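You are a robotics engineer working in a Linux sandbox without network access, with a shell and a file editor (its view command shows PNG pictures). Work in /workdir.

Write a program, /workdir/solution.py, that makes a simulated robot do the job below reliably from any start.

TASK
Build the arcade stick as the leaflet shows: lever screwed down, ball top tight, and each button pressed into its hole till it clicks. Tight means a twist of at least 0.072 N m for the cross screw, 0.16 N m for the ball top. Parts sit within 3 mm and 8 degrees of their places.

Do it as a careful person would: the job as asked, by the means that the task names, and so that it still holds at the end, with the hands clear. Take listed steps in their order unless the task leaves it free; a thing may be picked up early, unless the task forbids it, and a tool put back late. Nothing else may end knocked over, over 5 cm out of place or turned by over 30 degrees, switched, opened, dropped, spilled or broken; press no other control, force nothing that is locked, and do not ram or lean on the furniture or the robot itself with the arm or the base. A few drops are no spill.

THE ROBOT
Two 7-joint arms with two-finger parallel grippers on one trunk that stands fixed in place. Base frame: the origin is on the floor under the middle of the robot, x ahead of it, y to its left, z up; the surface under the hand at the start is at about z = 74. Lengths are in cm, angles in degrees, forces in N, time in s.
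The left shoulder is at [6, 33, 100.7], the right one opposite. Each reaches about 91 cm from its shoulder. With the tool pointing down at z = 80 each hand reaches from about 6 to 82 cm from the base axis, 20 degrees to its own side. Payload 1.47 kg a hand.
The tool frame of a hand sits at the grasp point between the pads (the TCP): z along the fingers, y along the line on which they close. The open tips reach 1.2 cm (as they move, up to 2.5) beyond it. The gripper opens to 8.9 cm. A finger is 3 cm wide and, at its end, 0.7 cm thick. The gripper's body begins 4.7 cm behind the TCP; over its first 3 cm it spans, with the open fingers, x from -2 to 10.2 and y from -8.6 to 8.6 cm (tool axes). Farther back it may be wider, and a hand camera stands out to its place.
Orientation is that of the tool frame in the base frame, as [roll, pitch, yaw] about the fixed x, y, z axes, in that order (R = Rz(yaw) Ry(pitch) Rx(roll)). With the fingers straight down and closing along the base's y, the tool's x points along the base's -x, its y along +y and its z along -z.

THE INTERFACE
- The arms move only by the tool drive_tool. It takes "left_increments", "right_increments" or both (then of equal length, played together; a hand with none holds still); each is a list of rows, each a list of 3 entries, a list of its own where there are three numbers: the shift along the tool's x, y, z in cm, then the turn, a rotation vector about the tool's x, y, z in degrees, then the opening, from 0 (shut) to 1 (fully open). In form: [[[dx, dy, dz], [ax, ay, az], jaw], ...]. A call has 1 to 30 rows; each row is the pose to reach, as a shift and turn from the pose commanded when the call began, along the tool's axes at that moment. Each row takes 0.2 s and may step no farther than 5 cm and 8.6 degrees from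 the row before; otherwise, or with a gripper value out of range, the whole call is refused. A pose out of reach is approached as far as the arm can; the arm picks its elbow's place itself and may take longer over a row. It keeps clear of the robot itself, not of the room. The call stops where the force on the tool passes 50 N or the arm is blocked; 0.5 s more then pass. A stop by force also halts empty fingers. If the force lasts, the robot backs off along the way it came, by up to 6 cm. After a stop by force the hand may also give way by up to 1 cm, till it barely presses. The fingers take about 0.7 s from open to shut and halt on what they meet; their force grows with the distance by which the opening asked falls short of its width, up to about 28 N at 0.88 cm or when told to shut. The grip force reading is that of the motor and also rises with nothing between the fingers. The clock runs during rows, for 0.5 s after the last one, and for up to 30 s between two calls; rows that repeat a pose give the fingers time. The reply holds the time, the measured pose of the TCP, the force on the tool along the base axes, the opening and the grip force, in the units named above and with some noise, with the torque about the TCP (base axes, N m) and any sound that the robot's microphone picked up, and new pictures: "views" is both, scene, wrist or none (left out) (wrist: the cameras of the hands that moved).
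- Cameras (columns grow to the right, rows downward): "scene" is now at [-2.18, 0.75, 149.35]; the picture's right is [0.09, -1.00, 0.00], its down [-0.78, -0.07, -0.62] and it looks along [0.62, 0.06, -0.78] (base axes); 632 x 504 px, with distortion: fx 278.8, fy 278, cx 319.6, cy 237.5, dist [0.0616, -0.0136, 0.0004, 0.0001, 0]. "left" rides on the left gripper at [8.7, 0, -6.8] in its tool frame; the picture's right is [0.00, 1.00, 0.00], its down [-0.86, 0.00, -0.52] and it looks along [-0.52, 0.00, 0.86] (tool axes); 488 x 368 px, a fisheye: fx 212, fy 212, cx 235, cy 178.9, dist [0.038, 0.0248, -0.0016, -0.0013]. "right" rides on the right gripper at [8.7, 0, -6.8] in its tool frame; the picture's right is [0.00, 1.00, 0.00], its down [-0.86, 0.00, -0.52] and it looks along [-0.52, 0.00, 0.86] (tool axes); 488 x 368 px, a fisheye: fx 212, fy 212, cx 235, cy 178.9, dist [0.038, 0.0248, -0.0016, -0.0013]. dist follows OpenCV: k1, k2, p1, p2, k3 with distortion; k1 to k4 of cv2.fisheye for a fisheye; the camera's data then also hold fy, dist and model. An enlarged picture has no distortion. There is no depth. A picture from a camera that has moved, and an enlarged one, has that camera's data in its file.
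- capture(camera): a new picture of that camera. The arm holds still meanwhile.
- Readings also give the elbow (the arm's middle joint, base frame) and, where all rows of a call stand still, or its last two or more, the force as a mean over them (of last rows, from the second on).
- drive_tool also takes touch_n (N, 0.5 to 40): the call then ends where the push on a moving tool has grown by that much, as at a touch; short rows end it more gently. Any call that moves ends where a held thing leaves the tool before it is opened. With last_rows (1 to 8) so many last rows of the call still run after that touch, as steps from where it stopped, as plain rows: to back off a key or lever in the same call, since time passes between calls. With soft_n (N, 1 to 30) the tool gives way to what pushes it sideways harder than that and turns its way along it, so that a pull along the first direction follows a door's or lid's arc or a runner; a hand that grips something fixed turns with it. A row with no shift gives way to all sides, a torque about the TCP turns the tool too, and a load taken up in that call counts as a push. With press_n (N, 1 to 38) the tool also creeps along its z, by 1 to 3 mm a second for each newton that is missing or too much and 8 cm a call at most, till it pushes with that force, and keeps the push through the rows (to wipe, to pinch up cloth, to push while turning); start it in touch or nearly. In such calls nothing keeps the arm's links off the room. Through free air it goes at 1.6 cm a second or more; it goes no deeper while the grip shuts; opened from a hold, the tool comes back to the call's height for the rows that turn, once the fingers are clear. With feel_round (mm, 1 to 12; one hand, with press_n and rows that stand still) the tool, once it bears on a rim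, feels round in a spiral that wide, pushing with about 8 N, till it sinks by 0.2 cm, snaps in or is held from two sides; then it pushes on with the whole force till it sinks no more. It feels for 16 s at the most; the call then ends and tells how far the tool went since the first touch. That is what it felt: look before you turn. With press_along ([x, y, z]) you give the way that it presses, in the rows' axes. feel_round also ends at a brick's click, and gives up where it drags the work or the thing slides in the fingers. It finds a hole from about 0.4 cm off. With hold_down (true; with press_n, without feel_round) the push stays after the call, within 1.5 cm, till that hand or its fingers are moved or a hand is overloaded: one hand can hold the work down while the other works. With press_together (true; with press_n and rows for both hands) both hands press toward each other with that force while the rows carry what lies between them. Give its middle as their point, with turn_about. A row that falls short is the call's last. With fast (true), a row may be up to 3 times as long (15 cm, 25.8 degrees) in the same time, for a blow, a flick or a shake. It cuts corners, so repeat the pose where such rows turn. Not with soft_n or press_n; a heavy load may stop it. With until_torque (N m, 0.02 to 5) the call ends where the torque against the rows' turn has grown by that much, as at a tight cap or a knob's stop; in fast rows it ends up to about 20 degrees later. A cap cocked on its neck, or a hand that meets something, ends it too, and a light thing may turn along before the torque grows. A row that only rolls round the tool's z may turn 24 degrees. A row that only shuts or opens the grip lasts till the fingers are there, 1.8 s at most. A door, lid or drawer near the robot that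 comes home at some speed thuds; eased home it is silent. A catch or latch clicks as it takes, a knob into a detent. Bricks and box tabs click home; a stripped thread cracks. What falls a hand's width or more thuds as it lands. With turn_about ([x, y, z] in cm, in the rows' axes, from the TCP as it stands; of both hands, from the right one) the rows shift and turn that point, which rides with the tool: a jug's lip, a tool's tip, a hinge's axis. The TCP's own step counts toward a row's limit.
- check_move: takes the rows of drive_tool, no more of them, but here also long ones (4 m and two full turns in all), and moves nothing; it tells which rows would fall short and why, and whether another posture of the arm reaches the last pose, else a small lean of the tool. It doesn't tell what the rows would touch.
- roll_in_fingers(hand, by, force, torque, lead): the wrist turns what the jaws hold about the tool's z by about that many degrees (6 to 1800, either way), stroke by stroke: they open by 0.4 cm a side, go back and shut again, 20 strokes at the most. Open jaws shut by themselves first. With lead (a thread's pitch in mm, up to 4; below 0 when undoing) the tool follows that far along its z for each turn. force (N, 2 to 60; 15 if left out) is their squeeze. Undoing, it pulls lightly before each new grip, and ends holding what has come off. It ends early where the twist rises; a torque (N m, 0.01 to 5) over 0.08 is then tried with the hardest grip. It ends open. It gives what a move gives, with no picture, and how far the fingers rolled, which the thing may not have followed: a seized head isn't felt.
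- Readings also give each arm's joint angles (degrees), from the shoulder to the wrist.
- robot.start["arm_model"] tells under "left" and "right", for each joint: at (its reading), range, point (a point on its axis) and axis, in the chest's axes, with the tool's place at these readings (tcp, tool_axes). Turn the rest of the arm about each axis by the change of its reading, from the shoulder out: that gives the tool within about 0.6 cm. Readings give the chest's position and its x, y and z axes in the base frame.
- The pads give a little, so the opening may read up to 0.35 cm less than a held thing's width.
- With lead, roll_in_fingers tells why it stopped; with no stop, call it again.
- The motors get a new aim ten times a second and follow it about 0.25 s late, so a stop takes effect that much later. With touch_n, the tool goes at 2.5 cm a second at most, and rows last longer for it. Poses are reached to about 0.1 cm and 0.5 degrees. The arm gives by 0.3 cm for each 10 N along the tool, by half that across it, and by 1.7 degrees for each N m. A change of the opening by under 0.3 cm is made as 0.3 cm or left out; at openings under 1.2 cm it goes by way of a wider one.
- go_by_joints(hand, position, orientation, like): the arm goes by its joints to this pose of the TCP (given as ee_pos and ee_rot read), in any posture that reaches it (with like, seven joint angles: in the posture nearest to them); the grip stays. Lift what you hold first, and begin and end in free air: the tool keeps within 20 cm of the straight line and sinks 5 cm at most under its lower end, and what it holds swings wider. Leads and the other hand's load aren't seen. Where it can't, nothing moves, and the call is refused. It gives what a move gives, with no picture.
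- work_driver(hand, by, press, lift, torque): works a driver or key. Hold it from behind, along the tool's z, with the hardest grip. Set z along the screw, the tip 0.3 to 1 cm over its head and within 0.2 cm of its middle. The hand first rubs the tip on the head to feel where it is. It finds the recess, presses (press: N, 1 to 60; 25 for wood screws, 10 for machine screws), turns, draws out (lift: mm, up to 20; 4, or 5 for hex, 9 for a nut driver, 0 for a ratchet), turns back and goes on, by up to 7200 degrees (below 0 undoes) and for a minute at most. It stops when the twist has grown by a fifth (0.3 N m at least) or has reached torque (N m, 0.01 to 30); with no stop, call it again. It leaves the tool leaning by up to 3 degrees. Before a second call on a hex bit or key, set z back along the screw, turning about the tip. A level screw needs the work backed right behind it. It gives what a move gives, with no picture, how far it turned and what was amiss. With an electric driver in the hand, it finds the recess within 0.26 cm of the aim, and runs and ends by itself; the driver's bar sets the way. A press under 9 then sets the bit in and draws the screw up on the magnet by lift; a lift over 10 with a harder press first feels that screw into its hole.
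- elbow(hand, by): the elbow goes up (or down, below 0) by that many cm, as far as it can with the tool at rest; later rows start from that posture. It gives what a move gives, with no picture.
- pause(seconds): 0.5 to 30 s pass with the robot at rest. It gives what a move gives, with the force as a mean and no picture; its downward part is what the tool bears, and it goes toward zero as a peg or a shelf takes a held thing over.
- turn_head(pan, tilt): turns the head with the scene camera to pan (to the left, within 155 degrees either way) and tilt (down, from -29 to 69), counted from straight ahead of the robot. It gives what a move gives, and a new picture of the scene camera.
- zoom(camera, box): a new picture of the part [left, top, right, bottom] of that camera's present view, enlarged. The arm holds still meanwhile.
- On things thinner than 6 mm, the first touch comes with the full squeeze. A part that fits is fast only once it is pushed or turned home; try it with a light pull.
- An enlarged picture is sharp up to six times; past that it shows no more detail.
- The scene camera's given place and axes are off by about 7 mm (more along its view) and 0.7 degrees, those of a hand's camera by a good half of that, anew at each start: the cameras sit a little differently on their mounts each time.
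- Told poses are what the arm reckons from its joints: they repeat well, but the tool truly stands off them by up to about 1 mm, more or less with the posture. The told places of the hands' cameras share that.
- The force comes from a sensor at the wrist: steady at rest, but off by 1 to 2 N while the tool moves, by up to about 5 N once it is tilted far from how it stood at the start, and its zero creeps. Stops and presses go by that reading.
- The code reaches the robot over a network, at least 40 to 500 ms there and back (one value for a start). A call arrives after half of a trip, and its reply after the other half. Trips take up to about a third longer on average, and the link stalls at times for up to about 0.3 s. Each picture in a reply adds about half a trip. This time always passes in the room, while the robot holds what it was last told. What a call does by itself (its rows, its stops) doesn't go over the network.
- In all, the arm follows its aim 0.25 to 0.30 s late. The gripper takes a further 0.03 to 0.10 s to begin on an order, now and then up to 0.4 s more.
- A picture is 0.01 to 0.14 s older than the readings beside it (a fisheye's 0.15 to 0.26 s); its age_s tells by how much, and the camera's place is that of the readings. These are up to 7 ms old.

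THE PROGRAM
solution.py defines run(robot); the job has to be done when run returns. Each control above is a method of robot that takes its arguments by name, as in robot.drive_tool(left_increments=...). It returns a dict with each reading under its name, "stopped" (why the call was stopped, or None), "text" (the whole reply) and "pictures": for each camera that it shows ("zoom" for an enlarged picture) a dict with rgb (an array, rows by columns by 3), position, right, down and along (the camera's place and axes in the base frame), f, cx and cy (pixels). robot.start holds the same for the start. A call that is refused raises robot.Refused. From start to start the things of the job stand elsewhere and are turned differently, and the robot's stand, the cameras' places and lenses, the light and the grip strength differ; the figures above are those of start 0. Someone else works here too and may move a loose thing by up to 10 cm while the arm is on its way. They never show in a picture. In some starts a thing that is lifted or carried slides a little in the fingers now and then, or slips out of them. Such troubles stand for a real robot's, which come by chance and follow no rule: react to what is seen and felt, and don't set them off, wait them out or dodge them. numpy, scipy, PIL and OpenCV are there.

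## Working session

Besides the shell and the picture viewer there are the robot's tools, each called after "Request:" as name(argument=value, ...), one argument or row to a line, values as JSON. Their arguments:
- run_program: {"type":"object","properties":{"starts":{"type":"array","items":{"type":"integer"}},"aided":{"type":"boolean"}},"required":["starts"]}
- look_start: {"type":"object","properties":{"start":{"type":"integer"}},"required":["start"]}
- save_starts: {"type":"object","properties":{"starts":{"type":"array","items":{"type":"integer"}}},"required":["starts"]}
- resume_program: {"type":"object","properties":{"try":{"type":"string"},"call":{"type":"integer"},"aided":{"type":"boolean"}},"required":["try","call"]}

Start 0 reads:
clock: 0.0
left_ee_pos: [43.53, 15.73, 99.78]
left_ee_rot: [179.9, 0.0, -180.0]
left_force: [0.0, 0.0, 0.0]
left_wrist_torque: [0.0, 0.0, 0.0]
left_width: 8.89
left_finger_force: 0.2
left_joint angles: [79.0, -18.7, -48.6, 124.0, -15.0, 69.3, -142.6]
left_elbow: [8.7, 39.8, 129.59]
right_ee_pos: [36.82, -13.19, 109.39]
right_ee_rot: [-179.9, 0.0, 179.9]
right_force: [0.0, 0.0, 0.0]
right_wrist_torque: [0.0, 0.0, 0.0]
right_width: 8.89
right_finger_force: 0.0
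right_joint angles: [59.3, -23.2, -20.9, 117.1, -8.1, 84.8, -139.2]
right_elbow: [4.01, -40.01, 129.59]
chest position: [0.01, -0.0, 100.71]
chest axes: [[1.0, -0.0002, 0.0], [0.0002, 1.0, 0.0], [0.0, 0.0, 1.0]]
head pan, tilt: [5.3, 51.7]
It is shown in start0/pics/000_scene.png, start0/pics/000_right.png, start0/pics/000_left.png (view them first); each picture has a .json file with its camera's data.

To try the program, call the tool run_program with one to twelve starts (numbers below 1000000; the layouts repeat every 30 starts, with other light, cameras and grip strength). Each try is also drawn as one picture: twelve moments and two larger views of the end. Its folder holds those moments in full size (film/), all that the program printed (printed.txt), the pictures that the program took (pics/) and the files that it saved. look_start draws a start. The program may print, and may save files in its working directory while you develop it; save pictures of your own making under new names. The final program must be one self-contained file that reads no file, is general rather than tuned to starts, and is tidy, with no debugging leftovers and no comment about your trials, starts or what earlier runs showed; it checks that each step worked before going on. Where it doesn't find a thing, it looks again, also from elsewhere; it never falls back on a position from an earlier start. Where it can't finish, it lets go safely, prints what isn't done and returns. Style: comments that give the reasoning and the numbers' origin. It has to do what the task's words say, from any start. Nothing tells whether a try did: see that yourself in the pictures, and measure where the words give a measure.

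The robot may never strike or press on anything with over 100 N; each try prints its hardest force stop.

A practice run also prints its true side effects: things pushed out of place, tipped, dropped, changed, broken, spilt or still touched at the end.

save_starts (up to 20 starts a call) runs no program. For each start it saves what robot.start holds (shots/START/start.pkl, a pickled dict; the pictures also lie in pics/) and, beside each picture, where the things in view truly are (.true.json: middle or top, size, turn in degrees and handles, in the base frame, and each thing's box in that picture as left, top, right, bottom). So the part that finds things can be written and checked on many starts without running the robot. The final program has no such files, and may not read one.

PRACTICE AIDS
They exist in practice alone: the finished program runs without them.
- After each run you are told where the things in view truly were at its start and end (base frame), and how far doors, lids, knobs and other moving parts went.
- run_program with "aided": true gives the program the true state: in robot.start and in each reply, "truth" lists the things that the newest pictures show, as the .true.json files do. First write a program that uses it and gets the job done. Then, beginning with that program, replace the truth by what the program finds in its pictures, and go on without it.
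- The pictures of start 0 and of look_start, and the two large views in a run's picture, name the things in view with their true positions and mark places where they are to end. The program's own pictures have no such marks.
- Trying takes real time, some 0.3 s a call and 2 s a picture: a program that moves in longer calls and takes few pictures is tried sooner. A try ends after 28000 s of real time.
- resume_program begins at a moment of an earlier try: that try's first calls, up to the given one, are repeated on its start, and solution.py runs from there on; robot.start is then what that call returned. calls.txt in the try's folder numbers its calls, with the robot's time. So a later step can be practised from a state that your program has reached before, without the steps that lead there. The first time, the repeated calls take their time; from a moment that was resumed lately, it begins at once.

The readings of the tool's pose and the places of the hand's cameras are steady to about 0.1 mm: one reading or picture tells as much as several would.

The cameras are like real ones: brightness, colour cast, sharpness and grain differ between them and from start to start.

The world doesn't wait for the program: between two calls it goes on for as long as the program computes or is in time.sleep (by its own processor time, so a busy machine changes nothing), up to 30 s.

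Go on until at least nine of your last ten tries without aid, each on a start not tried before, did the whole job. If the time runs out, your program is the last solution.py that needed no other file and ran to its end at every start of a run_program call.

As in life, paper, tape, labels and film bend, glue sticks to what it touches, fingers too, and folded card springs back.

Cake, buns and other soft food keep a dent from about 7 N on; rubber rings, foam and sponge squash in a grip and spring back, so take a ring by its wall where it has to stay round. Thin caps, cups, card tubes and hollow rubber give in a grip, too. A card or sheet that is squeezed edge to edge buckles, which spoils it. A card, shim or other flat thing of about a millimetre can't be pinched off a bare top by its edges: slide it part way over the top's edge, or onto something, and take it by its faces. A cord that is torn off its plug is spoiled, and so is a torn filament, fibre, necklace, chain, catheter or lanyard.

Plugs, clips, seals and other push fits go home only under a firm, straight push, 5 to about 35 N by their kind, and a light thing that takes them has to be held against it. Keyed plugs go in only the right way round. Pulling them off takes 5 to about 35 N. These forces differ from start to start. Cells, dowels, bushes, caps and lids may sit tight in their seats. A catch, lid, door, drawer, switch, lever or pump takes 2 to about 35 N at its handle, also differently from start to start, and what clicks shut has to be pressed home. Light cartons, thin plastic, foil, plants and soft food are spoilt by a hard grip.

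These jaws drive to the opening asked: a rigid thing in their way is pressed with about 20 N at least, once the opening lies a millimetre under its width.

```bash
cd /workdir; ls -laR . | head -100; nproc; free -g; python3 -c "import numpy, scipy, cv2, PIL; print(numpy.__version__, scipy.__version__, cv2.__version__, PIL.__version__)"
```

```text
.:
total 16
drwxr-xr-x  4 agent agent 4096 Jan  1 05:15 .
drwxr-xr-x 22 root  root  4096 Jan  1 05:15 ..
drwxr-xr-x  2 agent agent 4096 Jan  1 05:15 pics
drwxr-xr-x  3 agent agent 4096 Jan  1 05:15 start0

./pics:
total 8
drwxr-xr-x 2 agent agent 4096 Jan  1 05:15 .
drwxr-xr-x 4 agent agent 4096 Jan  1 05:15 ..

./start0:
total 12
drwxr-xr-x 3 agent agent 4096 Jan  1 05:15 .
drwxr-xr-x 4 agent agent 4096 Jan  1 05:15 ..
drwxr-xr-x 2 agent agent 4096 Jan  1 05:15 pics

./start0/pics:
total 956
drwxr-xr-x 2 agent agent   4096 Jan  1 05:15 .
drwxr-xr-x 3 agent agent   4096 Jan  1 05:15 ..
-rw-r--r-- 1 agent agent    267 Jan  1  1970 000_left.json
-rw-r--r-- 1 agent agent 225851 Jan  1  1970 000_left.png
-rw-r--r-- 1 agent agent    269 Jan  1  1970 000_right.json
-rw-r--r-- 1 agent agent 270162 Jan  1  1970 000_right.png
-rw-r--r-- 1 agent agent    273 Jan  1  1970 000_scene.json
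-rw-r--r-- 1 agent agent 455194 Jan  1  1970 000_scene.png
2
               total        used        free      shared  buff/cache   available
Mem:               3           0           3           0           0           3
Swap:              0           0           0
2.3.5 1.16.1 4.12.0 12.3.0
```

View /workdir/start0/pics/000_scene.png

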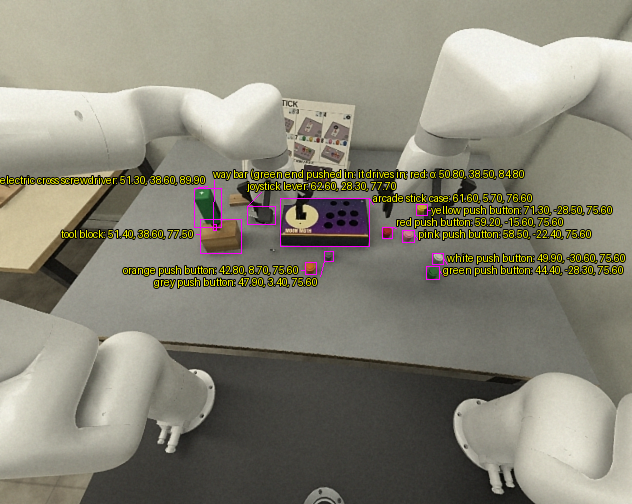

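View /workdir/start0/pics/000_right.png

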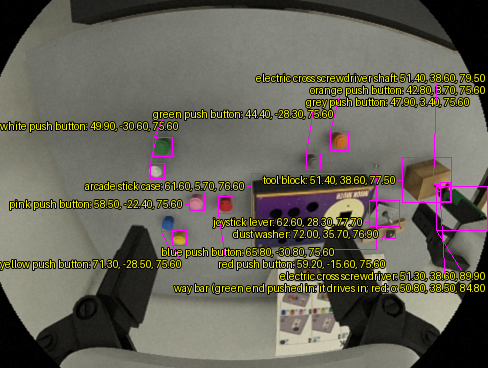

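View /workdir/start0/pics/000_left.png

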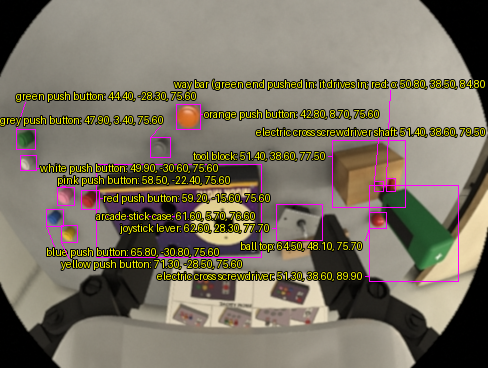

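Request:
save_starts(
  starts=[0,1,2,3,4,5,6,7,8,9,10,11,12,13,14,15,16,17,18,19],
)

```text
shots/0: start.pkl, pics/000_scene.true.json, pics/000_right.true.json, pics/000_left.true.json
shots/1: start.pkl, pics/000_scene.true.json, pics/000_right.true.json, pics/000_left.true.json
shots/2: start.pkl, pics/000_scene.true.json, pics/000_right.true.json, pics/000_left.true.json
shots/3: start.pkl, pics/000_scene.true.json, pics/000_right.true.json, pics/000_left.true.json
shots/4: start.pkl, pics/000_scene.true.json, pics/000_right.true.json, pics/000_left.true.json
shots/5: start.pkl, pics/000_scene.true.json, pics/000_right.true.json, pics/000_left.true.json
shots/6: start.pkl, pics/000_scene.true.json, pics/000_right.true.json, pics/000_left.true.json
shots/7: start.pkl, pics/000_scene.true.json, pics/000_right.true.json, pics/000_left.true.json
shots/8: start.pkl, pics/000_scene.true.json, pics/000_right.true.json, pics/000_left.true.json
shots/9: start.pkl, pics/000_scene.true.json, pics/000_right.true.json, pics/000_left.true.json
shots/10: start.pkl, pics/000_scene.true.json, pics/000_right.true.json, pics/000_left.true.json
shots/11: start.pkl, pics/000_scene.true.json, pics/000_right.true.json, pics/000_left.true.json
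shots/12: start.pkl, pics/000_scene.true.json, pics/000_right.true.json, pics/000_left.true.json
shots/13: start.pkl, pics/000_scene.true.json, pics/000_right.true.json, pics/000_left.true.json
shots/14: start.pkl, pics/000_scene.true.json, pics/000_right.true.json, pics/000_left.true.json
shots/15: start.pkl, pics/000_scene.true.json, pics/000_right.true.json, pics/000_left.true.json
shots/16: start.pkl, pics/000_scene.true.json, pics/000_right.true.json, pics/000_left.true.json
shots/17: start.pkl, pics/000_scene.true.json, pics/000_right.true.json, pics/000_left.true.json
shots/18: start.pkl, pics/000_scene.true.json, pics/000_right.true.json, pics/000_left.true.json
shots/19: start.pkl, pics/000_scene.true.json, pics/000_right.true.json, pics/000_left.true.json
```

```bash
cd /workdir; cat start0/pics/*.json; ls -R shots | head -30; cat shots/0/pics/*scene*.true.json
```

```text
{"position": [34.91, 15.67, 106.59], "right": [0.0012, 1.0, 0.003], "down": [0.8564, -0.0025, 0.5161], "along": [0.5161, 0.002, -0.8564], "f": 212.0, "cx": 235.0, "cy": 178.9, "fy": 212.0, "dist": [0.038, 0.0248, -0.0016, -0.0013], "model": "fisheye", "age_s": 0.238}{"position": [28.16, -13.16, 116.19], "right": [0.0021, 1.0, 0.0009], "down": [0.857, -0.0022, 0.5152], "along": [0.5152, -0.0003, -0.857], "f": 212.0, "cx": 235.0, "cy": 178.9, "fy": 212.0, "dist": [0.038, 0.0248, -0.0016, -0.0013], "model": "fisheye", "age_s": 0.246}{"position": [-2.18, 0.75, 149.35], "right": [0.0926, -0.9957, 0.0], "down": [-0.7811, -0.0726, -0.6201], "along": [0.6175, 0.0574, -0.7845], "f": 278.8, "cx": 319.6, "cy": 237.5, "fy": 278.0, "dist": [0.0616, -0.0136, 0.0004, 0.0001, 0], "model": "radial", "age_s": 0.016}shots:
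0
1
10
11
12
13
14
15
16
17
18
19
2
3
4
5
6
7
8
9

shots/0:
pics
start.pkl

shots/0/pics:
000_left.json
000_left.png
000_left.true.json
{"time_s": 0.0, "things": [{"name": "arcade stick case", "centre": [61.6, 5.7, 76.6], "size": [29.0, 18.0, 5.2], "yaw": -86.0, "tilt": 0, "foot_top_z": [74.0, 79.2], "box": [280, 198, 369, 246]}, {"name": "joystick lever", "centre": [62.6, 28.3, 77.7], "size": [4.4, 8.8, 7.4], "yaw": 163.0, "tilt": 0, "foot_top_z": [74.0, 81.4], "box": [247, 206, 275, 224]}, {"name": "dust washer", "centre": [72.0, 35.7, 76.9], "size": [3.8, 3.8, 0.2], "yaw": -77.0, "tilt": 0, "foot_top_z": [76.8, 77.0]}, {"name": "ball top", "centre": [64.5, 48.1, 75.7], "size": [3.5, 3.4, 3.4], "yaw": 39.0, "tilt": 0, "foot_top_z": [74.0, 77.4]}, {"name": "pink push button", "centre": [58.5, -22.4, 75.6], "size": [3.3, 3.3, 3.1], "yaw": -158.0, "tilt": 0, "foot_top_z": [74.0, 77.1], "box": [402, 230, 414, 242]}, {"name": "white push button", "centre": [49.9, -30.6, 75.6], "size": [2.7, 2.7, 3.1], "yaw": 36.0, "tilt": 0, "foot_top_z": [74.0, 77.1], "box": [432, 253, 443, 264]}, {"name": "green push button", "centre": [44.4, -28.3, 75.6], "size": [3.3, 3.3, 3.1], "yaw": -104.0, "tilt": 0, "foot_top_z": [74.0, 77.1], "box": [426, 266, 439, 279]}, {"name": "blue push button", "centre": [65.8, -30.8, 75.6], "size": [3.3, 3.3, 3.1], "yaw": 95.0, "tilt": 0, "foot_top_z": [74.0, 77.1]}, {"name": "red push button", "centre": [59.2, -15.6, 75.6], "size": [3.3, 3.3, 3.1], "yaw": -159.0, "tilt": 0, "foot_top_z": [74.0, 77.1], "box": [382, 227, 392, 238]}, {"name": "grey push button", "centre": [47.9, 3.4, 75.6], "size": [2.7, 2.7, 3.1], "yaw": -169.0, "tilt": 0, "foot_top_z": [74.0, 77.1], "box": [324, 251, 333, 261]}, {"name": "orange push button", "centre": [42.8, 8.7, 75.6], "size":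 [3.3, 3.3, 3.1], "yaw": 72.0, "tilt": 0, "foot_top_z": [74.0, 77.1], "box": [305, 262, 316, 274]}, {"name": "yellow push button", "centre": [71.3, -28.5, 75.6], "size": [3.3, 3.3, 3.1], "yaw": 162.0, "tilt": 0, "foot_top_z": [74.0, 77.1], "box": [416, 204, 427, 215]}, {"name": "electric cross screwdriver", "centre": [51.3, 38.6, 89.9], "size": [4.2, 4.2, 13.4], "yaw": -76.0, "tilt": 0, "foot_top_z": [83.2, 96.6], "box": [194, 188, 221, 227]}, {"name": "way bar (green end pushed in: it drives in; red: o", "centre": [50.8, 38.5, 84.8], "moves": "slides", "axis": [-0.97, -0.24, -0.01], "now": 0.5, "shut_open": [-0.5, 0.5], "box": [213, 224, 216, 230]}, {"name": "electric cross screwdriver shaft", "centre": [51.4, 38.6, 79.5], "moves": "turns", "axis": [-0.01, 0.0, 1.0], "pivot": [51.4, 38.6, 74.6], "now": -0.0, "shut_open": [0.0, 360.0]}, {"name": "tool block", "centre": [51.4, 38.6, 77.5], "size": [10.5, 7.0, 7.0], "yaw": -76.0, "tilt": 0, "foot_top_z": [74.0, 81.0], "box": [200, 219, 241, 253]}]}
```

Request:
save_starts(
  starts=[20,21,22,23,24,25,26,27,28,29],
)

```text
shots/20: start.pkl, pics/000_scene.true.json, pics/000_right.true.json, pics/000_left.true.json
shots/21: start.pkl, pics/000_scene.true.json, pics/000_right.true.json, pics/000_left.true.json
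shots/22: start.pkl, pics/000_scene.true.json, pics/000_right.true.json, pics/000_left.true.json
shots/23: start.pkl, pics/000_scene.true.json, pics/000_right.true.json, pics/000_left.true.json
shots/24: start.pkl, pics/000_scene.true.json, pics/000_right.true.json, pics/000_left.true.json
shots/25: start.pkl, pics/000_scene.true.json, pics/000_right.true.json, pics/000_left.true.json
shots/26: start.pkl, pics/000_scene.true.json, pics/000_right.true.json, pics/000_left.true.json
shots/27: start.pkl, pics/000_scene.true.json, pics/000_right.true.json, pics/000_left.true.json
shots/28: start.pkl, pics/000_scene.true.json, pics/000_right.true.json, pics/000_left.true.json
shots/29: start.pkl, pics/000_scene.true.json, pics/000_right.true.json, pics/000_left.true.json
```

```bash
cd /workdir; python3 -c "
import pickle, json
s=pickle.load(open('shots/0/start.pkl','rb'))
for k,v in s.items():
    if k=='pictures':
        for c,p in v.items(): print(c,{a:(b if a!='rgb' else b.shape) for a,b in p.items()})
    else: print(k,':',v)
for c in ['left','right']:
    t=json.load(open(f'shots/0/pics/000_{c}.true.json'))
    for x in t['things']: print(c,x)
"
```

```text
stopped : None
text : clock: 0.0
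left_ee_pos: [43.53, 15.73, 99.78]
left_ee_rot: [179.9, 0.0, -180.0]
left_force: [0.0, 0.0, 0.0]
left_wrist_torque: [0.0, 0.0, 0.0]
left_width: 8.89
left_finger_force: 0.2
left_joint angles: [79.0, -18.7, -48.6, 124.0, -15.0, 69.3, -142.6]
left_elbow: [8.7, 39.8, 129.59]
right_ee_pos: [36.82, -13.19, 109.39]
right_ee_rot: [-179.9, 0.0, 179.9]
right_force: [0.0, 0.0, 0.0]
right_wrist_torque: [0.0, 0.0, 0.0]
right_width: 8.89
right_finger_force: 0.0
right_joint angles: [59.3, -23.2, -20.9, 117.1, -8.1, 84.8, -139.2]
right_elbow: [4.01, -40.01, 129.59]
chest position: [0.01, -0.0, 100.71]
chest axes: [[1.0, -0.0002, 0.0], [0.0002, 1.0, 0.0], [0.0, 0.0, 1.0]]
head pan, tilt: [5.3, 51.7]
clock : 0.0
left_ee_pos : [43.53, 15.73, 99.78]
left_ee_rot : [179.9, 0.0, -180.0]
left_force : [0.0, 0.0, 0.0]
left_wrist_torque : [0.0, 0.0, 0.0]
left_width : 8.89
left_finger_force : 0.2
left_joint angles : [79.0, -18.7, -48.6, 124.0, -15.0, 69.3, -142.6]
left_elbow : [8.7, 39.8, 129.59]
right_ee_pos : [36.82, -13.19, 109.39]
right_ee_rot : [-179.9, 0.0, 179.9]
right_force : [0.0, 0.0, 0.0]
right_wrist_torque : [0.0, 0.0, 0.0]
right_width : 8.89
right_finger_force : 0.0
right_joint angles : [59.3, -23.2, -20.9, 117.1, -8.1, 84.8, -139.2]
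right_elbow : [4.01, -40.01, 129.59]
chest position : [0.01, -0.0, 100.71]
chest axes : [[1.0, -0.0002, 0.0], [0.0002, 1.0, 0.0], [0.0, 0.0, 1.0]]
head pan, tilt : [5.3, 51.7]
scene {'position': array([ -2.18,   0.75, 149.35]), 'right': array([ 0.0926, -0.9957,  0.    ]), 'down': array([-0.7811, -0.0726, -0.6201]), 'along': array([ 0.6175,  0.0574, -0.7845]), 'f': 278.8, 'cx': 319.6, 'cy': 237.5, 'fy': 278.0, 'dist': array([ 0.0616, -0.0136,  0.0004,  0.0001,  0.    ]), 'model': 'radial', 'age_s': 0.016, 'rgb': (504, 632, 3)}
right {'position': array([ 28.16, -13.16, 116.19]), 'right': array([2.1e-03, 1.0e+00, 9.0e-04]), 'down': array([ 0.857 , -0.0022,  0.5152]), 'along': array([ 5.152e-01, -3.000e-04, -8.570e-01]), 'f': 212.0, 'cx': 235.0, 'cy': 178.9, 'fy': 212.0, 'dist': array([ 0.038 ,  0.0248, -0.0016, -0.0013]), 'model': 'fisheye', 'age_s': 0.246, 'rgb': (368, 488, 3)}
left {'position': array([ 34.91,  15.67, 106.59]), 'right': array([0.0012, 1.    , 0.003 ]), 'down': array([ 0.8564, -0.0025,  0.5161]), 'along': array([ 0.5161,  0.002 , -0.8564]), 'f': 212.0, 'cx': 235.0, 'cy': 178.9, 'fy': 212.0, 'dist': array([ 0.038 ,  0.0248, -0.0016, -0.0013]), 'model': 'fisheye', 'age_s': 0.238, 'rgb': (368, 488, 3)}
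arm_model : {'left': {'at': [79.01, -18.75, -48.61, 124.03, -15.03, 69.29, -142.65], 'range': [[-175.0, 175.0], [-116.0, 118.0], [-175.0, 175.0], [-3.0, 181.0], [-175.0, 175.0], [-95.0, 178.0], [-175.0, 175.0]], 'point': [[6.0, 33.0, 0.0], [6.0, 33.0, 0.0], [4.2, 42.24, 27.75], [8.7, 39.77, 28.86], [37.48, 20.32, 23.74], [37.48, 20.32, 23.74], [43.53, 15.72, 14.04]], 'axis': [[0.0, 0.0, -1.0], [0.9817, 0.1906, 0.0], [0.0613, -0.3155, -0.9469], [0.5136, 0.8235, -0.2411], [-0.7435, 0.5674, 0.3539], [0.6071, 0.7946, 0.0015], [-0.0007, -0.0013, 1.0]], 'slides': [False, False, False, False, False, False, False], 'tcp': [43.54, 15.74, -0.94], 'tool_axes': [[-1.0, 0.0005, -0.0007], [0.0005, 1.0, 0.0013], [0.0007, 0.0013, -1.0]]}, 'right': {'at': [59.34, -23.24, -20.9, 117.14, -8.15, 84.83, -139.18], 'range': [[-175.0, 175.0], [-116.0, 118.0], [-175.0, 175.0], [-3.0, 181.0], [-175.0, 175.0], [-95.0, 178.0], [-175.0, 175.0]], 'point': [[6.0, -33.0, 0.0], [6.0, -33.0, 0.0], [0.11, -42.94, 26.92], [4.01, -40.02, 28.86], [31.1, -18.13, 33.37], [31.1, -18.13, 33.37], [36.85, -13.18, 23.67]], 'axis': [[0.0, 0.0, 1.0], [-0.8603, 0.5099, 0.0], [-0.2012, -0.3394, 0.9189], [-0.6365, 0.7583, 0.1408], [0.7544, 0.6501, -0.0912], [-0.6528, 0.7575, -0.0003], [-0.0006, -0.0009, -1.0]], 'slides': [False, False, False, False, False, False, False], 'tcp': [36.84, -13.19, 8.69], 'tool_axes': [[-1.0, 0.0012, 0.0006], [0.0012, 1.0, -0.0009], [-0.0006, -0.0009, -1.0]]}}
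left {'name': 'arcade stick case', 'centre': [61.6, 5.7, 76.6], 'size': [29.0, 18.0, 5.2], 'yaw': -86.0, 'tilt': 0, 'foot_top_z': [74.0, 79.2], 'box': [96, 164, 261, 257]}
left {'name': 'joystick lever', 'centre': [62.6, 28.3, 77.7], 'size': [4.4, 8.8, 7.4], 'yaw': 163.0, 'tilt': 0, 'foot_top_z': [74.0, 81.4], 'box': [276, 204, 322, 240]}
left {'name': 'dust washer', 'centre': [72.0, 35.7, 76.9], 'size': [3.8, 3.8, 0.2], 'yaw': -77.0, 'tilt': 0, 'foot_top_z': [76.8, 77.0]}
left {'name': 'ball top', 'centre': [64.5, 48.1, 75.7], 'size': [3.5, 3.4, 3.4], 'yaw': 39.0, 'tilt': 0, 'foot_top_z': [74.0, 77.4], 'box': [369, 212, 386, 228]}
left {'name': 'pink push button', 'centre': [58.5, -22.4, 75.6], 'size': [3.3, 3.3, 3.1], 'yaw': -158.0, 'tilt': 0, 'foot_top_z': [74.0, 77.1], 'box': [57, 187, 74, 205]}
left {'name': 'white push button', 'centre': [49.9, -30.6, 75.6], 'size': [2.7, 2.7, 3.1], 'yaw': 36.0, 'tilt': 0, 'foot_top_z': [74.0, 77.1], 'box': [20, 155, 36, 170]}
left {'name': 'green push button', 'centre': [44.4, -28.3, 75.6], 'size': [3.3, 3.3, 3.1], 'yaw': -104.0, 'tilt': 0, 'foot_top_z': [74.0, 77.1], 'box': [16, 129, 35, 149]}
left {'name': 'blue push button', 'centre': [65.8, -30.8, 75.6], 'size': [3.3, 3.3, 3.1], 'yaw': 95.0, 'tilt': 0, 'foot_top_z': [74.0, 77.1], 'box': [46, 209, 63, 226]}
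left {'name': 'red push button', 'centre': [59.2, -15.6, 75.6], 'size': [3.3, 3.3, 3.1], 'yaw': -159.0, 'tilt': 0, 'foot_top_z': [74.0, 77.1], 'box': [81, 190, 99, 209]}
left {'name': 'grey push button', 'centre': [47.9, 3.4, 75.6], 'size': [2.7, 2.7, 3.1], 'yaw': -169.0, 'tilt': 0, 'foot_top_z': [74.0, 77.1], 'box': [150, 137, 170, 157]}
left {'name': 'orange push button', 'centre': [42.8, 8.7, 75.6], 'size': [3.3, 3.3, 3.1], 'yaw': 72.0, 'tilt': 0, 'foot_top_z': [74.0, 77.1], 'box': [176, 104, 200, 129]}
left {'name': 'yellow push button', 'centre': [71.3, -28.5, 75.6], 'size': [3.3, 3.3, 3.1], 'yaw': 162.0, 'tilt': 0, 'foot_top_z': [74.0, 77.1], 'box': [61, 225, 77, 242]}
left {'name': 'electric cross screwdriver', 'centre': [51.3, 38.6, 89.9], 'size': [4.2, 4.2, 13.4], 'yaw': -76.0, 'tilt': 0, 'foot_top_z': [83.2, 96.6], 'box': [369, 185, 458, 281]}
left {'name': 'way bar (green end pushed in: it drives in; red: o', 'centre': [50.8, 38.5, 84.8], 'moves': 'slides', 'axis': [-0.97, -0.24, -0.01], 'now': 0.5, 'shut_open': [-0.5, 0.5], 'box': [386, 178, 395, 191]}
left {'name': 'electric cross screwdriver shaft', 'centre': [51.4, 38.6, 79.5], 'moves': 'turns', 'axis': [-0.01, 0.0, 1.0], 'pivot': [51.4, 38.6, 74.6], 'now': -0.0, 'shut_open': [0.0, 360.0], 'box': [374, 181, 383, 191]}
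left {'name': 'tool block', 'centre': [51.4, 38.6, 77.5], 'size': [10.5, 7.0, 7.0], 'yaw': -76.0, 'tilt': 0, 'foot_top_z': [74.0, 81.0], 'box': [332, 140, 405, 207]}
right {'name': 'arcade stick case', 'centre': [61.6, 5.7, 76.6], 'size': [29.0, 18.0, 5.2], 'yaw': -86.0, 'tilt': 0, 'foot_top_z': [74.0, 79.2], 'box': [251, 173, 376, 249]}
right {'name': 'joystick lever', 'centre': [62.6, 28.3, 77.7], 'size': [4.4, 8.8, 7.4], 'yaw': 163.0, 'tilt': 0, 'foot_top_z': [74.0, 81.4], 'box': [369, 200, 399, 226]}
right {'name': 'dust washer', 'centre': [72.0, 35.7, 76.9], 'size': [3.8, 3.8, 0.2], 'yaw': -77.0, 'tilt': 0, 'foot_top_z': [76.8, 77.0], 'box': [385, 229, 395, 238]}
right {'name': 'ball top', 'centre': [64.5, 48.1, 75.7], 'size': [3.5, 3.4, 3.4], 'yaw': 39.0, 'tilt': 0, 'foot_top_z': [74.0, 77.4]}
right {'name': 'pink push button', 'centre': [58.5, -22.4, 75.6], 'size': [3.3, 3.3, 3.1], 'yaw': -158.0, 'tilt': 0, 'foot_top_z': [74.0, 77.1], 'box': [189, 193, 204, 210]}
right {'name': 'white push button', 'centre': [49.9, -30.6, 75.6], 'size': [2.7, 2.7, 3.1], 'yaw': 36.0, 'tilt': 0, 'foot_top_z': [74.0, 77.1], 'box': [150, 163, 164, 178]}
right {'name': 'green push button', 'centre': [44.4, -28.3, 75.6], 'size': [3.3, 3.3, 3.1], 'yaw': -104.0, 'tilt': 0, 'foot_top_z': [74.0, 77.1], 'box': [153, 137, 172, 156]}
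right {'name': 'blue push button', 'centre': [65.8, -30.8, 75.6], 'size': [3.3, 3.3, 3.1], 'yaw': 95.0, 'tilt': 0, 'foot_top_z': [74.0, 77.1], 'box': [161, 215, 175, 231]}
right {'name': 'red push button', 'centre': [59.2, -15.6, 75.6], 'size': [3.3, 3.3, 3.1], 'yaw': -159.0, 'tilt': 0, 'foot_top_z': [74.0, 77.1], 'box': [218, 196, 233, 213]}
right {'name': 'grey push button', 'centre': [47.9, 3.4, 75.6], 'size': [2.7, 2.7, 3.1], 'yaw': -169.0, 'tilt': 0, 'foot_top_z': [74.0, 77.1], 'box': [306, 153, 320, 169]}
right {'name': 'orange push button', 'centre': [42.8, 8.7, 75.6], 'size': [3.3, 3.3, 3.1], 'yaw': 72.0, 'tilt': 0, 'foot_top_z': [74.0, 77.1], 'box': [330, 131, 348, 150]}
right {'name': 'yellow push button', 'centre': [71.3, -28.5, 75.6], 'size': [3.3, 3.3, 3.1], 'yaw': 162.0, 'tilt': 0, 'foot_top_z': [74.0, 77.1], 'box': [172, 230, 186, 245]}
right {'name': 'electric cross screwdriver', 'centre': [51.3, 38.6, 89.9], 'size': [4.2, 4.2, 13.4], 'yaw': -76.0, 'tilt': 0, 'foot_top_z': [83.2, 96.6], 'box': [436, 186, 487, 230]}
right {'name': 'way bar (green end pushed in: it drives in; red: o', 'centre': [50.8, 38.5, 84.8], 'moves': 'slides', 'axis': [-0.97, -0.24, -0.01], 'now': 0.5, 'shut_open': [-0.5, 0.5], 'box': [440, 182, 450, 201]}
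right {'name': 'electric cross screwdriver shaft', 'centre': [51.4, 38.6, 79.5], 'moves': 'turns', 'axis': [-0.01, 0.0, 1.0], 'pivot': [51.4, 38.6, 74.6], 'now': -0.0, 'shut_open': [0.0, 360.0], 'box': [433, 184, 440, 191]}
right {'name': 'tool block', 'centre': [51.4, 38.6, 77.5], 'size': [10.5, 7.0, 7.0], 'yaw': -76.0, 'tilt': 0, 'foot_top_z': [74.0, 81.0], 'box': [402, 157, 451, 202]}
```

Request:
look_start(
  start=1,
)

```text
clock: 0.0
left_ee_pos: [43.1, 16.8, 100.73]
left_ee_rot: [-180.0, 0.0, 179.9]
left_force: [0.0, 0.0, 0.0]
left_wrist_torque: [0.0, 0.0, 0.0]
left_width: 8.88
left_finger_force: 0.1
left_joint angles: [39.2, -14.2, -14.1, 124.7, -3.7, 69.1, -153.3]
left_elbow: [5.1, 35.4, 130.42]
right_ee_pos: [42.23, -18.94, 102.54]
right_ee_rot: [-180.0, 0.0, -180.0]
right_force: [0.0, 0.0, 0.0]
right_wrist_torque: [0.0, 0.0, 0.0]
right_width: 8.88
right_finger_force: 0.0
right_joint angles: [81.1, -29.0, -49.1, 124.0, -22.1, 76.9, -139.0]
right_elbow: [8.17, -44.71, 128.0]
chest position: [0.01, 0.01, 100.7]
chest axes: [[1.0, -0.0002, 0.0], [0.0002, 1.0, 0.0], [0.0, 0.0, 1.0]]
head pan, tilt: [2.3, 51.7]
pictures: runs/003_start1/pics/000_scene.png, runs/003_start1/pics/000_right.png, runs/003_start1/pics/000_left.png
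```

```bash
cd /workdir; python3 -c "
import pickle, json
for i in range(30):
    T={}
    for c in ['scene','left','right']:
        t=json.load(open(f'shots/{i}/pics/000_{c}.true.json'))
        for x in t['things']: T[x['name']]=x
    s=pickle.load(open(f'shots/{i}/start.pkl','rb'))
    print('---',i, s['left_ee_pos'], s['right_ee_pos'], s['head pan, tilt'])
    print('  '+'; '.join(f\"{n[:14]} {x['centre']} y{x.get('yaw','')}\"+(f\" now{x['now']}\" if 'way' in n else '') for n,x in T.items() if 'button' not in n and 'shaft' not in n))
    print('  '+'; '.join(f\"{n.split()[0]}{'S' if x['size'][0]<3 else ''} {x['centre'][:2]}\" for n,x in T.items() if 'button' in n))
"; ls runs/003_start1 runs/003_start1/pics
```

```text
--- 0 [43.53, 15.73, 99.78] [36.82, -13.19, 109.39] [5.3, 51.7]
  arcade stick c [61.6, 5.7, 76.6] y-86.0; joystick lever [62.6, 28.3, 77.7] y163.0; dust washer [72.0, 35.7, 76.9] y-77.0; ball top [64.5, 48.1, 75.7] y39.0; electric cross [51.3, 38.6, 89.9] y-76.0; way bar (green [50.8, 38.5, 84.8] y now0.5; tool block [51.4, 38.6, 77.5] y-76.0
  pink [58.5, -22.4]; whiteS [49.9, -30.6]; green [44.4, -28.3]; blue [65.8, -30.8]; red [59.2, -15.6]; greyS [47.9, 3.4]; orange [42.8, 8.7]; yellow [71.3, -28.5]
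--- 1 [43.1, 16.8, 100.73] [42.23, -18.94, 102.54] [2.3, 51.7]
  arcade stick c [48.1, 11.7, 76.6] y-100.0; joystick lever [69.7, 12.2, 77.7] y155.0; dust washer [77.9, 33.6, 76.9] y-77.0; ball top [75.6, 46.8, 75.7] y-118.0; electric cross [46.0, 41.4, 89.9] y-122.0; way bar (green [45.6, 41.7, 84.8] y now0.5; tool block [46.1, 41.4, 77.5] y-122.0
  pink [70.0, 0.9]; whiteS [79.2, -12.1]; green [58.8, -30.3]; blue [61.9, -14.4]; red [49.6, -23.2]; greyS [73.4, -4.5]; orange [78.6, 13.1]; yellow [69.3, -19.6]
--- 2 [39.34, 24.5, 109.32] [44.59, -12.44, 103.64] [4.4, 51.9]
  arcade stick c [62.3, 7.8, 76.6] y-89.0; joystick lever [38.1, 21.0, 77.7] y82.0; dust washer [60.7, 35.5, 76.9] y-92.0; ball top [73.8, 49.9, 75.7] y94.0; electric cross [48.9, 42.9, 89.9] y-75.0; way bar (green [48.4, 42.8, 84.8] y now0.5; tool block [49.0, 42.9, 77.5] y-75.0
  pink [75.8, 9.8]; whiteS [74.4, -27.1]; green [40.6, -9.7]; blue [53.5, -17.5]; red [46.3, 10.1]; greyS [56.0, -31.5]; orange [65.3, -16.0]; yellow [56.6, -24.6]
--- 3 [43.45, 15.98, 106.92] [43.15, -16.69, 106.35] [-2.6, 51.7]
  arcade stick c [62.5, 3.0, 76.6] y-90.0; joystick lever [46.5, 16.1, 77.7] y-92.0; dust washer [65.8, 35.1, 76.9] y-88.0; ball top [52.7, 23.0, 75.7] y91.0; electric cross [55.0, 32.9, 89.9] y-120.0; way bar (green [54.6, 33.1, 84.8] y now0.5; tool block [55.1, 32.8, 77.5] y-120.0
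  pink [51.8, -16.7]; whiteS [75.8, -24.9]; green [41.2, -12.2]; blue [76.6, 11.4]; red [75.4, 1.1]; greyS [61.4, -39.7]; orange [67.6, -24.2]; yellow [55.4, -32.7]
--- 4 [44.41, 13.11, 102.63] [42.01, -19.37, 102.0] [1.2, 43.0]
  arcade stick c [53.5, -11.8, 76.6] y176.0; joystick lever [59.9, 14.2, 77.7] y-138.0; dust washer [69.8, 23.0, 76.9] y-97.0; ball top [73.1, 6.6, 75.7] y98.0; electric cross [46.1, 20.0, 89.9] y-63.0; way bar (green [45.7, 19.8, 84.8] y now0.5; tool block [46.2, 20.0, 77.5] y-63.0
  pink [47.9, 4.0]; whiteS [65.5, -36.5]; green [61.7, -45.5]; blue [37.2, -27.8]; red [62.5, -26.8]; greyS [74.2, -31.1]; orange [75.2, -20.1]; yellow [46.4, -29.8]
--- 5 [45.47, 8.47, 104.33] [38.17, -26.14, 110.45] [-9.9, 48.4]
  arcade stick c [59.4, -6.0, 76.6] y-151.0; joystick lever [56.5, 14.2, 77.7] y73.0; dust washer [68.0, 21.6, 76.9] y-88.0; ball top [77.8, 23.8, 75.7] y-177.0; electric cross [56.8, 28.6, 89.9] y-116.0; way bar (green [56.4, 28.8, 84.8] y now0.5; tool block [56.9, 28.5, 77.5] y-116.0
  pink [67.5, -25.1]; whiteS [59.2, -52.4]; green [46.2, -36.6]; blue [88.9, -34.8]; red [60.6, -36.2]; greyS [81.1, -35.9]; orange [57.8, -29.2]; yellow [72.3, -33.3]
--- 6 [45.55, 8.19, 100.1] [37.53, -27.09, 107.92] [-8.1, 51.0]
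  arcade stick c [52.2, -1.6, 76.6] y90.0; joystick lever [59.8, 28.4, 77.7] y-103.0; dust washer [72.3, 20.3, 76.9] y-83.0; ball top [69.1, -1.3, 75.7] y-24.0; electric cross [46.9, 25.2, 89.9] y-108.0; way bar (green [46.5, 25.4, 84.8] y now0.5; tool block [47.0, 25.2, 77.5] y-108.0
  pink [54.7, -43.0]; whiteS [58.5, -37.3]; green [64.0, -42.4]; blue [76.3, -34.4]; red [67.8, -20.8]; greyS [37.4, -45.1]; orange [73.0, -14.2]; yellow [39.5, -23.8]
--- 7 [38.12, 9.2, 109.76] [39.78, -23.75, 109.81] [-10.7, 52.0]
  arcade stick c [59.9, -8.0, 76.6] y-91.0; joystick lever [43.0, 11.3, 77.7] y30.0; dust washer [71.3, 21.7, 76.9] y-93.0; ball top [78.3, 25.1, 75.7] y144.0; electric cross [55.8, 29.1, 89.9] y-77.0; way bar (green [55.3, 29.0, 84.8] y now0.5; tool block [55.9, 29.2, 77.5] y-77.0
  pink [44.3, -5.8]; whiteS [41.2, -28.4]; green [56.1, -29.8]; blue [73.8, -28.6]; red [35.9, -21.2]; greyS [41.3, -39.9]; orange [44.2, -19.1]; yellow [62.1, -40.5]
--- 8 [46.28, 1.03, 109.77] [40.2, -35.14, 104.98] [-6.0, 51.5]
  arcade stick c [55.7, -9.4, 76.6] y-175.0; joystick lever [50.6, 9.4, 77.7] y-136.0; dust washer [70.3, 17.7, 76.9] y-97.0; ball top [74.5, 29.3, 75.7] y150.0; electric cross [55.1, 23.4, 89.9] y-71.0; way bar (green [54.6, 23.3, 84.8] y now0.5; tool block [55.2, 23.4, 77.5] y-71.0
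  pink [60.8, -32.0]; whiteS [54.3, -24.4]; green [54.8, -37.1]; blue [71.2, -30.0]; red [58.7, -57.8]; greyS [55.5, -51.7]; orange [72.8, -43.1]; yellow [66.7, -23.2]
--- 9 [38.8, 5.32, 106.15] [40.99, -34.22, 106.92] [-13.2, 54.0]
  arcade stick c [48.4, -5.8, 76.6] y-176.0; joystick lever [76.3, -1.4, 77.7] y-97.0; dust washer [72.0, 20.4, 76.9] y-100.0; ball top [61.8, 12.4, 75.7] y158.0; electric cross [56.6, 35.7, 89.9] y-57.0; way bar (green [56.2, 35.5, 84.8] y now0.5
  pink [65.7, -20.2]; whiteS [52.8, -35.8]; green [41.7, -26.9]; blue [47.6, -46.2]; red [73.8, -44.1]; greyS [75.1, -29.4]; orange [51.9, -25.6]; yellow [47.1, -32.6]
--- 10 [46.25, 0.87, 109.26] [34.51, -30.88, 110.73] [-9.6, 52.4]
  arcade stick c [52.9, -5.6, 76.6] y-109.0; joystick lever [53.6, 21.2, 77.7] y152.0; dust washer [75.9, 22.0, 76.9] y-78.0; ball top [74.5, 34.7, 75.6] y37.0; electric cross [51.4, 34.7, 89.9] y-105.0; way bar (green [50.9, 34.8, 84.8] y now0.5
  pink [37.9, -32.7]; whiteS [48.0, -30.5]; green [67.2, -35.1]; blue [64.3, -26.3]; red [57.1, -42.9]; greyS [72.8, -26.9]; orange [58.9, -50.6]; yellow [54.1, -27.6]
--- 11 [43.39, 16.15, 102.32] [36.69, -13.74, 108.06] [-2.1, 50.2]
  arcade stick c [71.5, 3.1, 76.6] y89.0; joystick lever [56.2, 3.2, 77.7] y-169.0; dust washer [68.9, 33.5, 76.9] y-67.0; ball top [78.8, 42.4, 75.7] y-23.0; electric cross [54.5, 32.4, 89.9] y-61.0; way bar (green [54.1, 32.2, 84.8] y now0.5; tool block [54.6, 32.5, 77.5] y-61.0
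  pink [65.8, -18.9]; whiteS [52.6, -33.6]; green [64.9, -30.5]; blue [49.6, -14.7]; red [78.5, -20.0]; greyS [68.0, -40.1]; orange [55.5, -15.2]; yellow [51.5, -22.6]
--- 12 [50.84, 8.32, 110.25] [38.76, -25.19, 106.63] [1.5, 50.4]
  arcade stick c [62.5, -2.0, 76.6] y-90.0; joystick lever [46.3, 18.8, 77.7] y116.0; dust washer [73.0, 25.5, 76.9] y-94.0; ball top [69.1, 39.5, 75.7] y-13.0; electric cross [49.5, 33.2, 89.9] y-83.0; way bar (green [49.0, 33.2, 84.8] y now0.5; tool block [49.6, 33.2, 77.5] y-83.0
  pink [46.9, -23.1]; whiteS [53.7, -38.2]; green [73.6, -45.3]; blue [69.0, -29.2]; red [79.8, -22.4]; greyS [62.1, -30.6]; orange [45.2, -6.4]; yellow [53.1, -21.0]
--- 13 [37.69, 10.55, 107.28] [38.93, -24.97, 107.94] [-8.3, 52.9]
  arcade stick c [62.8, -1.9, 76.6] y-90.0; joystick lever [41.9, 14.5, 77.7] y142.0; dust washer [70.7, 27.1, 76.9] y-111.0; ball top [76.3, 38.5, 75.7] y-71.0; electric cross [53.5, 29.8, 89.9] y-72.0; way bar (green [53.1, 29.7, 84.8] y now0.5; tool block [53.6, 29.9, 77.5] y-72.0
  pink [53.2, -24.1]; whiteS [62.4, -30.4]; green [47.4, -8.6]; blue [77.5, -26.3]; red [42.0, -28.6]; greyS [69.4, -22.5]; orange [43.5, -3.2]; yellow [70.3, -38.6]
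--- 14 [48.34, 22.75, 100.27] [36.84, -13.29, 109.45] [10.8, 52.0]
  arcade stick c [63.3, 17.6, 76.6] y-90.0; joystick lever [46.7, 16.6, 77.7] y-173.0; dust washer [69.5, 48.5, 76.9] y-84.0; cross screw [57.2, 55.9, 74.4] y-46.0; ball top [76.9, 38.9, 75.7] y-159.0; electric cross [55.5, 40.2, 89.9] y-80.0; way bar (green [55.1, 40.1, 84.8] y now0.5
  pink [57.8, -23.2]; whiteS [45.6, 7.9]; green [60.8, -3.8]; blue [73.0, -4.0]; red [65.3, -12.4]; greyS [82.4, -5.1]; orange [36.1, 4.3]; yellow [47.0, -4.8]
--- 15 [41.46, 20.57, 102.63] [35.06, -17.4, 109.89] [-11.9, 51.7]
  arcade stick c [69.2, -3.9, 76.6] y91.0; joystick lever [48.3, 10.8, 77.7] y94.0; dust washer [74.8, 26.7, 76.9] y-94.0; ball top [74.8, 38.1, 75.6] y139.0; electric cross [54.2, 31.5, 89.9] y-108.0; way bar (green [53.8, 31.7, 84.8] y now0.5; tool block [54.3, 31.5, 77.5] y-108.0
  pink [45.5, -0.8]; whiteS [64.2, -30.5]; green [73.9, -41.7]; blue [49.9, -12.5]; red [45.5, -46.0]; greyS [37.7, -21.7]; orange [55.0, 2.4]; yellow [39.5, -27.4]
--- 16 [41.22, 21.19, 108.07] [43.17, -16.76, 107.52] [-0.9, 51.6]
  arcade stick c [62.5, -2.0, 76.6] y-90.0; joystick lever [55.4, 19.1, 77.7] y-178.0; dust washer [81.9, 23.8, 76.9] y-53.0; ball top [72.7, 39.1, 75.7] y21.0; electric cross [56.8, 35.9, 89.9] y-117.0; way bar (green [56.4, 36.1, 84.8] y now0.5; tool block [56.9, 35.8, 77.5] y-117.0
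  pink [62.0, -24.6]; whiteS [66.4, -34.4]; green [42.8, 0.1]; blue [46.6, 10.5]; red [75.5, -31.2]; greyS [42.3, -18.9]; orange [76.7, 4.0]; yellow [46.7, -33.0]
--- 17 [47.76, 23.98, 100.97] [41.38, -20.66, 103.04] [3.5, 46.1]
  arcade stick c [67.5, 13.0, 76.6] y-90.0; joystick lever [50.9, 24.9, 77.7] y64.0; dust washer [75.0, 40.9, 76.9] y-90.0; ball top [81.5, 44.5, 75.7] y-99.0; electric cross [65.3, 38.0, 89.9] y-116.0; way bar (green [64.9, 38.2, 84.8] y now0.5; tool block [65.4, 37.9, 77.5] y-116.0
  pink [52.1, -8.8]; whiteS [53.6, -26.6]; green [49.7, -2.6]; blue [66.8, -26.2]; red [69.4, -19.4]; greyS [81.6, 0.5]; orange [76.2, -17.3]; yellow [60.3, -7.0]
--- 18 [43.84, 14.88, 100.31] [41.99, -19.58, 101.4] [8.3, 56.8]
  arcade stick c [61.5, 9.2, 76.6] y-88.0; joystick lever [42.4, 12.3, 77.7] y5.0; dust washer [67.5, 38.2, 76.9] y-83.0; cross screw [52.2, 28.1, 74.3] y-78.0; ball top [76.1, 40.5, 75.7] y-164.0; electric cross [44.1, 36.0, 89.9] y-63.0; way bar (green [43.7, 35.7, 84.8] y now0.5
  pink [72.3, -17.9]; whiteS [55.0, -14.0]; green [55.4, -33.7]; blue [60.9, -10.6]; red [71.7, -28.4]; greyS [59.3, -21.3]; orange [79.2, -22.9]; yellow [75.0, -0.3]
--- 19 [43.1, 16.9, 105.89] [42.62, -26.6, 108.28] [2.3, 52.2]
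  arcade stick c [52.3, 1.4, 76.6] y-4.0; joystick lever [47.5, 23.2, 77.7] y-131.0; dust washer [73.4, 23.7, 76.9] y-93.0; ball top [58.3, 24.0, 75.7] y-116.0; electric cross [58.4, 35.0, 89.9] y-99.0; way bar (green [58.0, 35.1, 84.8] y now0.5; tool block [58.5, 35.0, 77.5] y-99.0
  pink [42.1, -24.4]; whiteS [48.6, -21.2]; green [57.3, -24.6]; blue [61.4, -13.2]; red [65.2, -21.3]; greyS [61.5, -30.5]; orange [78.5, -32.6]; yellow [68.1, -15.3]
--- 20 [44.53, 12.55, 105.32] [43.21, -16.48, 103.96] [-1.1, 53.4]
  arcade stick c [50.1, 5.2, 76.6] y7.0; joystick lever [56.3, 20.9, 77.7] y89.0; dust washer [74.9, 32.6, 76.9] y-81.0; ball top [71.2, 17.7, 75.7] y38.0; electric cross [54.0, 32.5, 89.9] y-65.0; way bar (green [53.5, 32.3, 84.8] y now0.5; tool block [54.1, 32.5, 77.5] y-65.0
  pink [70.3, -25.0]; whiteS [75.8, -16.9]; green [49.5, -42.5]; blue [47.8, -25.6]; red [54.0, -30.0]; greyS [46.7, -33.0]; orange [62.9, -12.1]; yellow [68.1, -31.2]
--- 21 [42.88, 17.49, 107.38] [41.45, -20.67, 105.49] [-4.4, 51.8]
  arcade stick c [61.3, -1.7, 76.6] y-88.0; joystick lever [82.1, 38.5, 77.7] y-122.0; dust washer [70.1, 24.2, 76.9] y-78.0; ball top [65.5, 34.7, 75.6] y81.0; electric cross [56.3, 30.0, 89.9] y-57.0; way bar (green [56.0, 29.8, 84.8] y now0.5; tool block [56.4, 30.1, 77.5] y-57.0
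  pink [65.9, -22.5]; whiteS [45.1, -35.9]; green [63.0, -35.2]; blue [75.0, -9.2]; red [52.0, -29.4]; greyS [73.3, -20.1]; orange [46.0, -10.3]; yellow [75.9, -1.4]
--- 22 [45.72, 65.94, 105.71] [40.25, -22.86, 105.73] [-5.4, 52.1]
  arcade stick c [59.5, 6.6, 76.6] y-178.0; joystick lever [64.3, 21.5, 77.7] y-75.0; dust washer [74.6, 28.9, 76.9] y-89.0; ball top [73.4, 44.0, 75.7] y44.0; electric cross [56.6, 35.9, 89.9] y-82.0; way bar (green [56.2, 35.8, 84.8] y now0.5; tool block [56.7, 35.9, 77.5] y-82.0
  pink [65.2, -40.4]; whiteS [61.8, -29.2]; green [60.5, -10.9]; blue [69.0, -7.4]; red [77.9, -33.0]; greyS [41.6, -4.8]; orange [83.9, -27.6]; yellow [64.1, -22.0]
--- 23 [45.26, 66.55, 108.45] [35.69, -16.12, 108.91] [-10.2, 51.2]
  arcade stick c [49.8, -0.6, 76.6] y6.0; joystick lever [53.9, 23.4, 77.7] y-74.0; dust washer [69.0, 25.5, 76.9] y-89.0; ball top [71.8, 37.2, 75.7] y-142.0; electric cross [58.9, 35.8, 89.9] y-67.0; way bar (green [58.5, 35.6, 84.8] y now0.5
  pink [58.0, -16.3]; whiteS [87.7, -28.7]; green [60.0, -24.6]; blue [52.3, -27.9]; red [72.5, -8.2]; greyS [64.4, -15.0]; orange [71.8, 4.2]; yellow [46.2, -31.0]
--- 24 [45.66, 65.97, 108.22] [43.92, -24.56, 106.93] [5.8, 49.8]
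  arcade stick c [59.9, 7.9, 76.6] y84.0; joystick lever [60.1, 35.6, 77.7] y-69.0; dust washer [70.0, 35.9, 76.9] y-90.0; ball top [76.1, 35.9, 75.7] y104.0; electric cross [45.8, 41.3, 89.9] y-101.0; way bar (green [45.4, 41.4, 84.8] y now0.5; tool block [45.9, 41.3, 77.5] y-101.0
  pink [81.8, -24.0]; whiteS [50.3, -12.4]; green [55.2, -34.3]; blue [57.9, -20.6]; red [46.9, -29.2]; greyS [43.2, -14.1]; orange [63.7, -13.3]; yellow [70.1, -17.8]
--- 25 [35.75, 16.1, 110.31] [44.83, -23.94, 108.38] [1.6, 53.9]
  arcade stick c [50.8, 5.0, 76.6] y-158.0; joystick lever [59.6, 33.3, 77.7] y-45.0; dust washer [75.1, 34.7, 76.9] y-70.0; ball top [68.9, 48.7, 75.7] y104.0; electric cross [44.9, 29.7, 89.9] y-67.0; way bar (green [44.5, 29.5, 84.8] y now0.5; tool block [45.0, 29.7, 77.5] y-67.0
  pink [31.6, -12.9]; whiteS [77.0, -7.6]; green [55.8, -25.1]; blue [68.0, -17.6]; red [55.8, -15.1]; greyS [64.3, -26.7]; orange [71.3, -5.5]; yellow [85.7, -19.4]
--- 26 [37.41, 11.71, 106.96] [41.28, -20.94, 106.15] [3.0, 52.0]
  arcade stick c [51.0, 11.4, 76.6] y160.0; joystick lever [55.6, 29.8, 77.7] y-95.0; dust washer [74.6, 36.0, 76.9] y-107.0; ball top [78.2, 44.6, 75.7] y110.0; electric cross [53.2, 39.7, 89.9] y-96.0; way bar (green [52.8, 39.7, 84.8] y now0.5; tool block [53.3, 39.7, 77.5] y-96.0
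  pink [68.1, -23.6]; whiteS [68.9, -18.3]; green [44.5, -16.4]; blue [73.9, 10.6]; red [79.2, -29.5]; greyS [56.3, -8.0]; orange [56.8, -35.5]; yellow [72.5, -11.7]
--- 27 [40.97, 21.53, 104.29] [34.83, -17.79, 110.79] [4.0, 51.7]
  arcade stick c [53.7, 1.2, 76.6] y-15.0; joystick lever [86.0, 31.2, 77.7] y-26.0; dust washer [64.7, 24.9, 76.9] y-87.0; ball top [69.2, 40.9, 75.7] y-14.0; electric cross [47.1, 30.6, 89.9] y-117.0; way bar (green [46.7, 30.8, 84.8] y now0.5; tool block [47.2, 30.6, 77.5] y-117.0
  pink [74.4, -26.2]; whiteS [62.2, -27.4]; green [63.5, -20.7]; blue [46.9, -15.9]; red [74.5, 0.5]; greyS [71.0, -15.5]; orange [74.2, 17.8]; yellow [54.5, -16.9]
--- 28 [45.19, 9.86, 104.3] [47.62, -32.49, 103.25] [-9.8, 48.5]
  arcade stick c [68.3, -1.2, 76.6] y6.0; joystick lever [70.3, 14.6, 77.7] y108.0; dust washer [80.0, 20.9, 76.9] y-90.0; ball top [59.1, 15.5, 75.7] y-173.0; electric cross [63.8, 27.4, 89.9] y-88.0; way bar (green [63.3, 27.4, 84.8] y now0.5; tool block [63.9, 27.4, 77.5] y-88.0
  pink [68.9, -25.6]; whiteS [76.4, -52.8]; green [54.1, -29.5]; blue [62.4, -53.2]; red [62.0, -25.9]; greyS [84.4, -41.0]; orange [74.4, -33.5]; yellow [60.1, -19.6]
--- 29 [45.75, 18.91, 102.96] [42.87, -17.48, 100.59] [0.4, 50.9]
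  arcade stick c [67.2, 10.7, 76.6] y0.0; joystick lever [62.5, 25.6, 77.7] y-60.0; dust washer [71.8, 32.1, 76.9] y-92.0; cross screw [49.0, 22.6, 74.3] y-147.0; ball top [70.4, 40.5, 75.7] y-93.0; electric cross [56.4, 37.4, 89.9] y-82.0; way bar (green [55.9, 37.3, 84.8] y now0.5
  pink [70.6, -19.6]; whiteS [66.9, -34.7]; green [77.9, -23.5]; blue [59.8, -26.0]; red [52.1, -18.7]; greyS [43.3, -20.1]; orange [46.7, -2.9]; yellow [63.4, -17.8]
runs/003_start1:
pics

runs/003_start1/pics:
000_left.json
000_left.png
000_right.json
000_right.png
000_scene.json
000_scene.png
```

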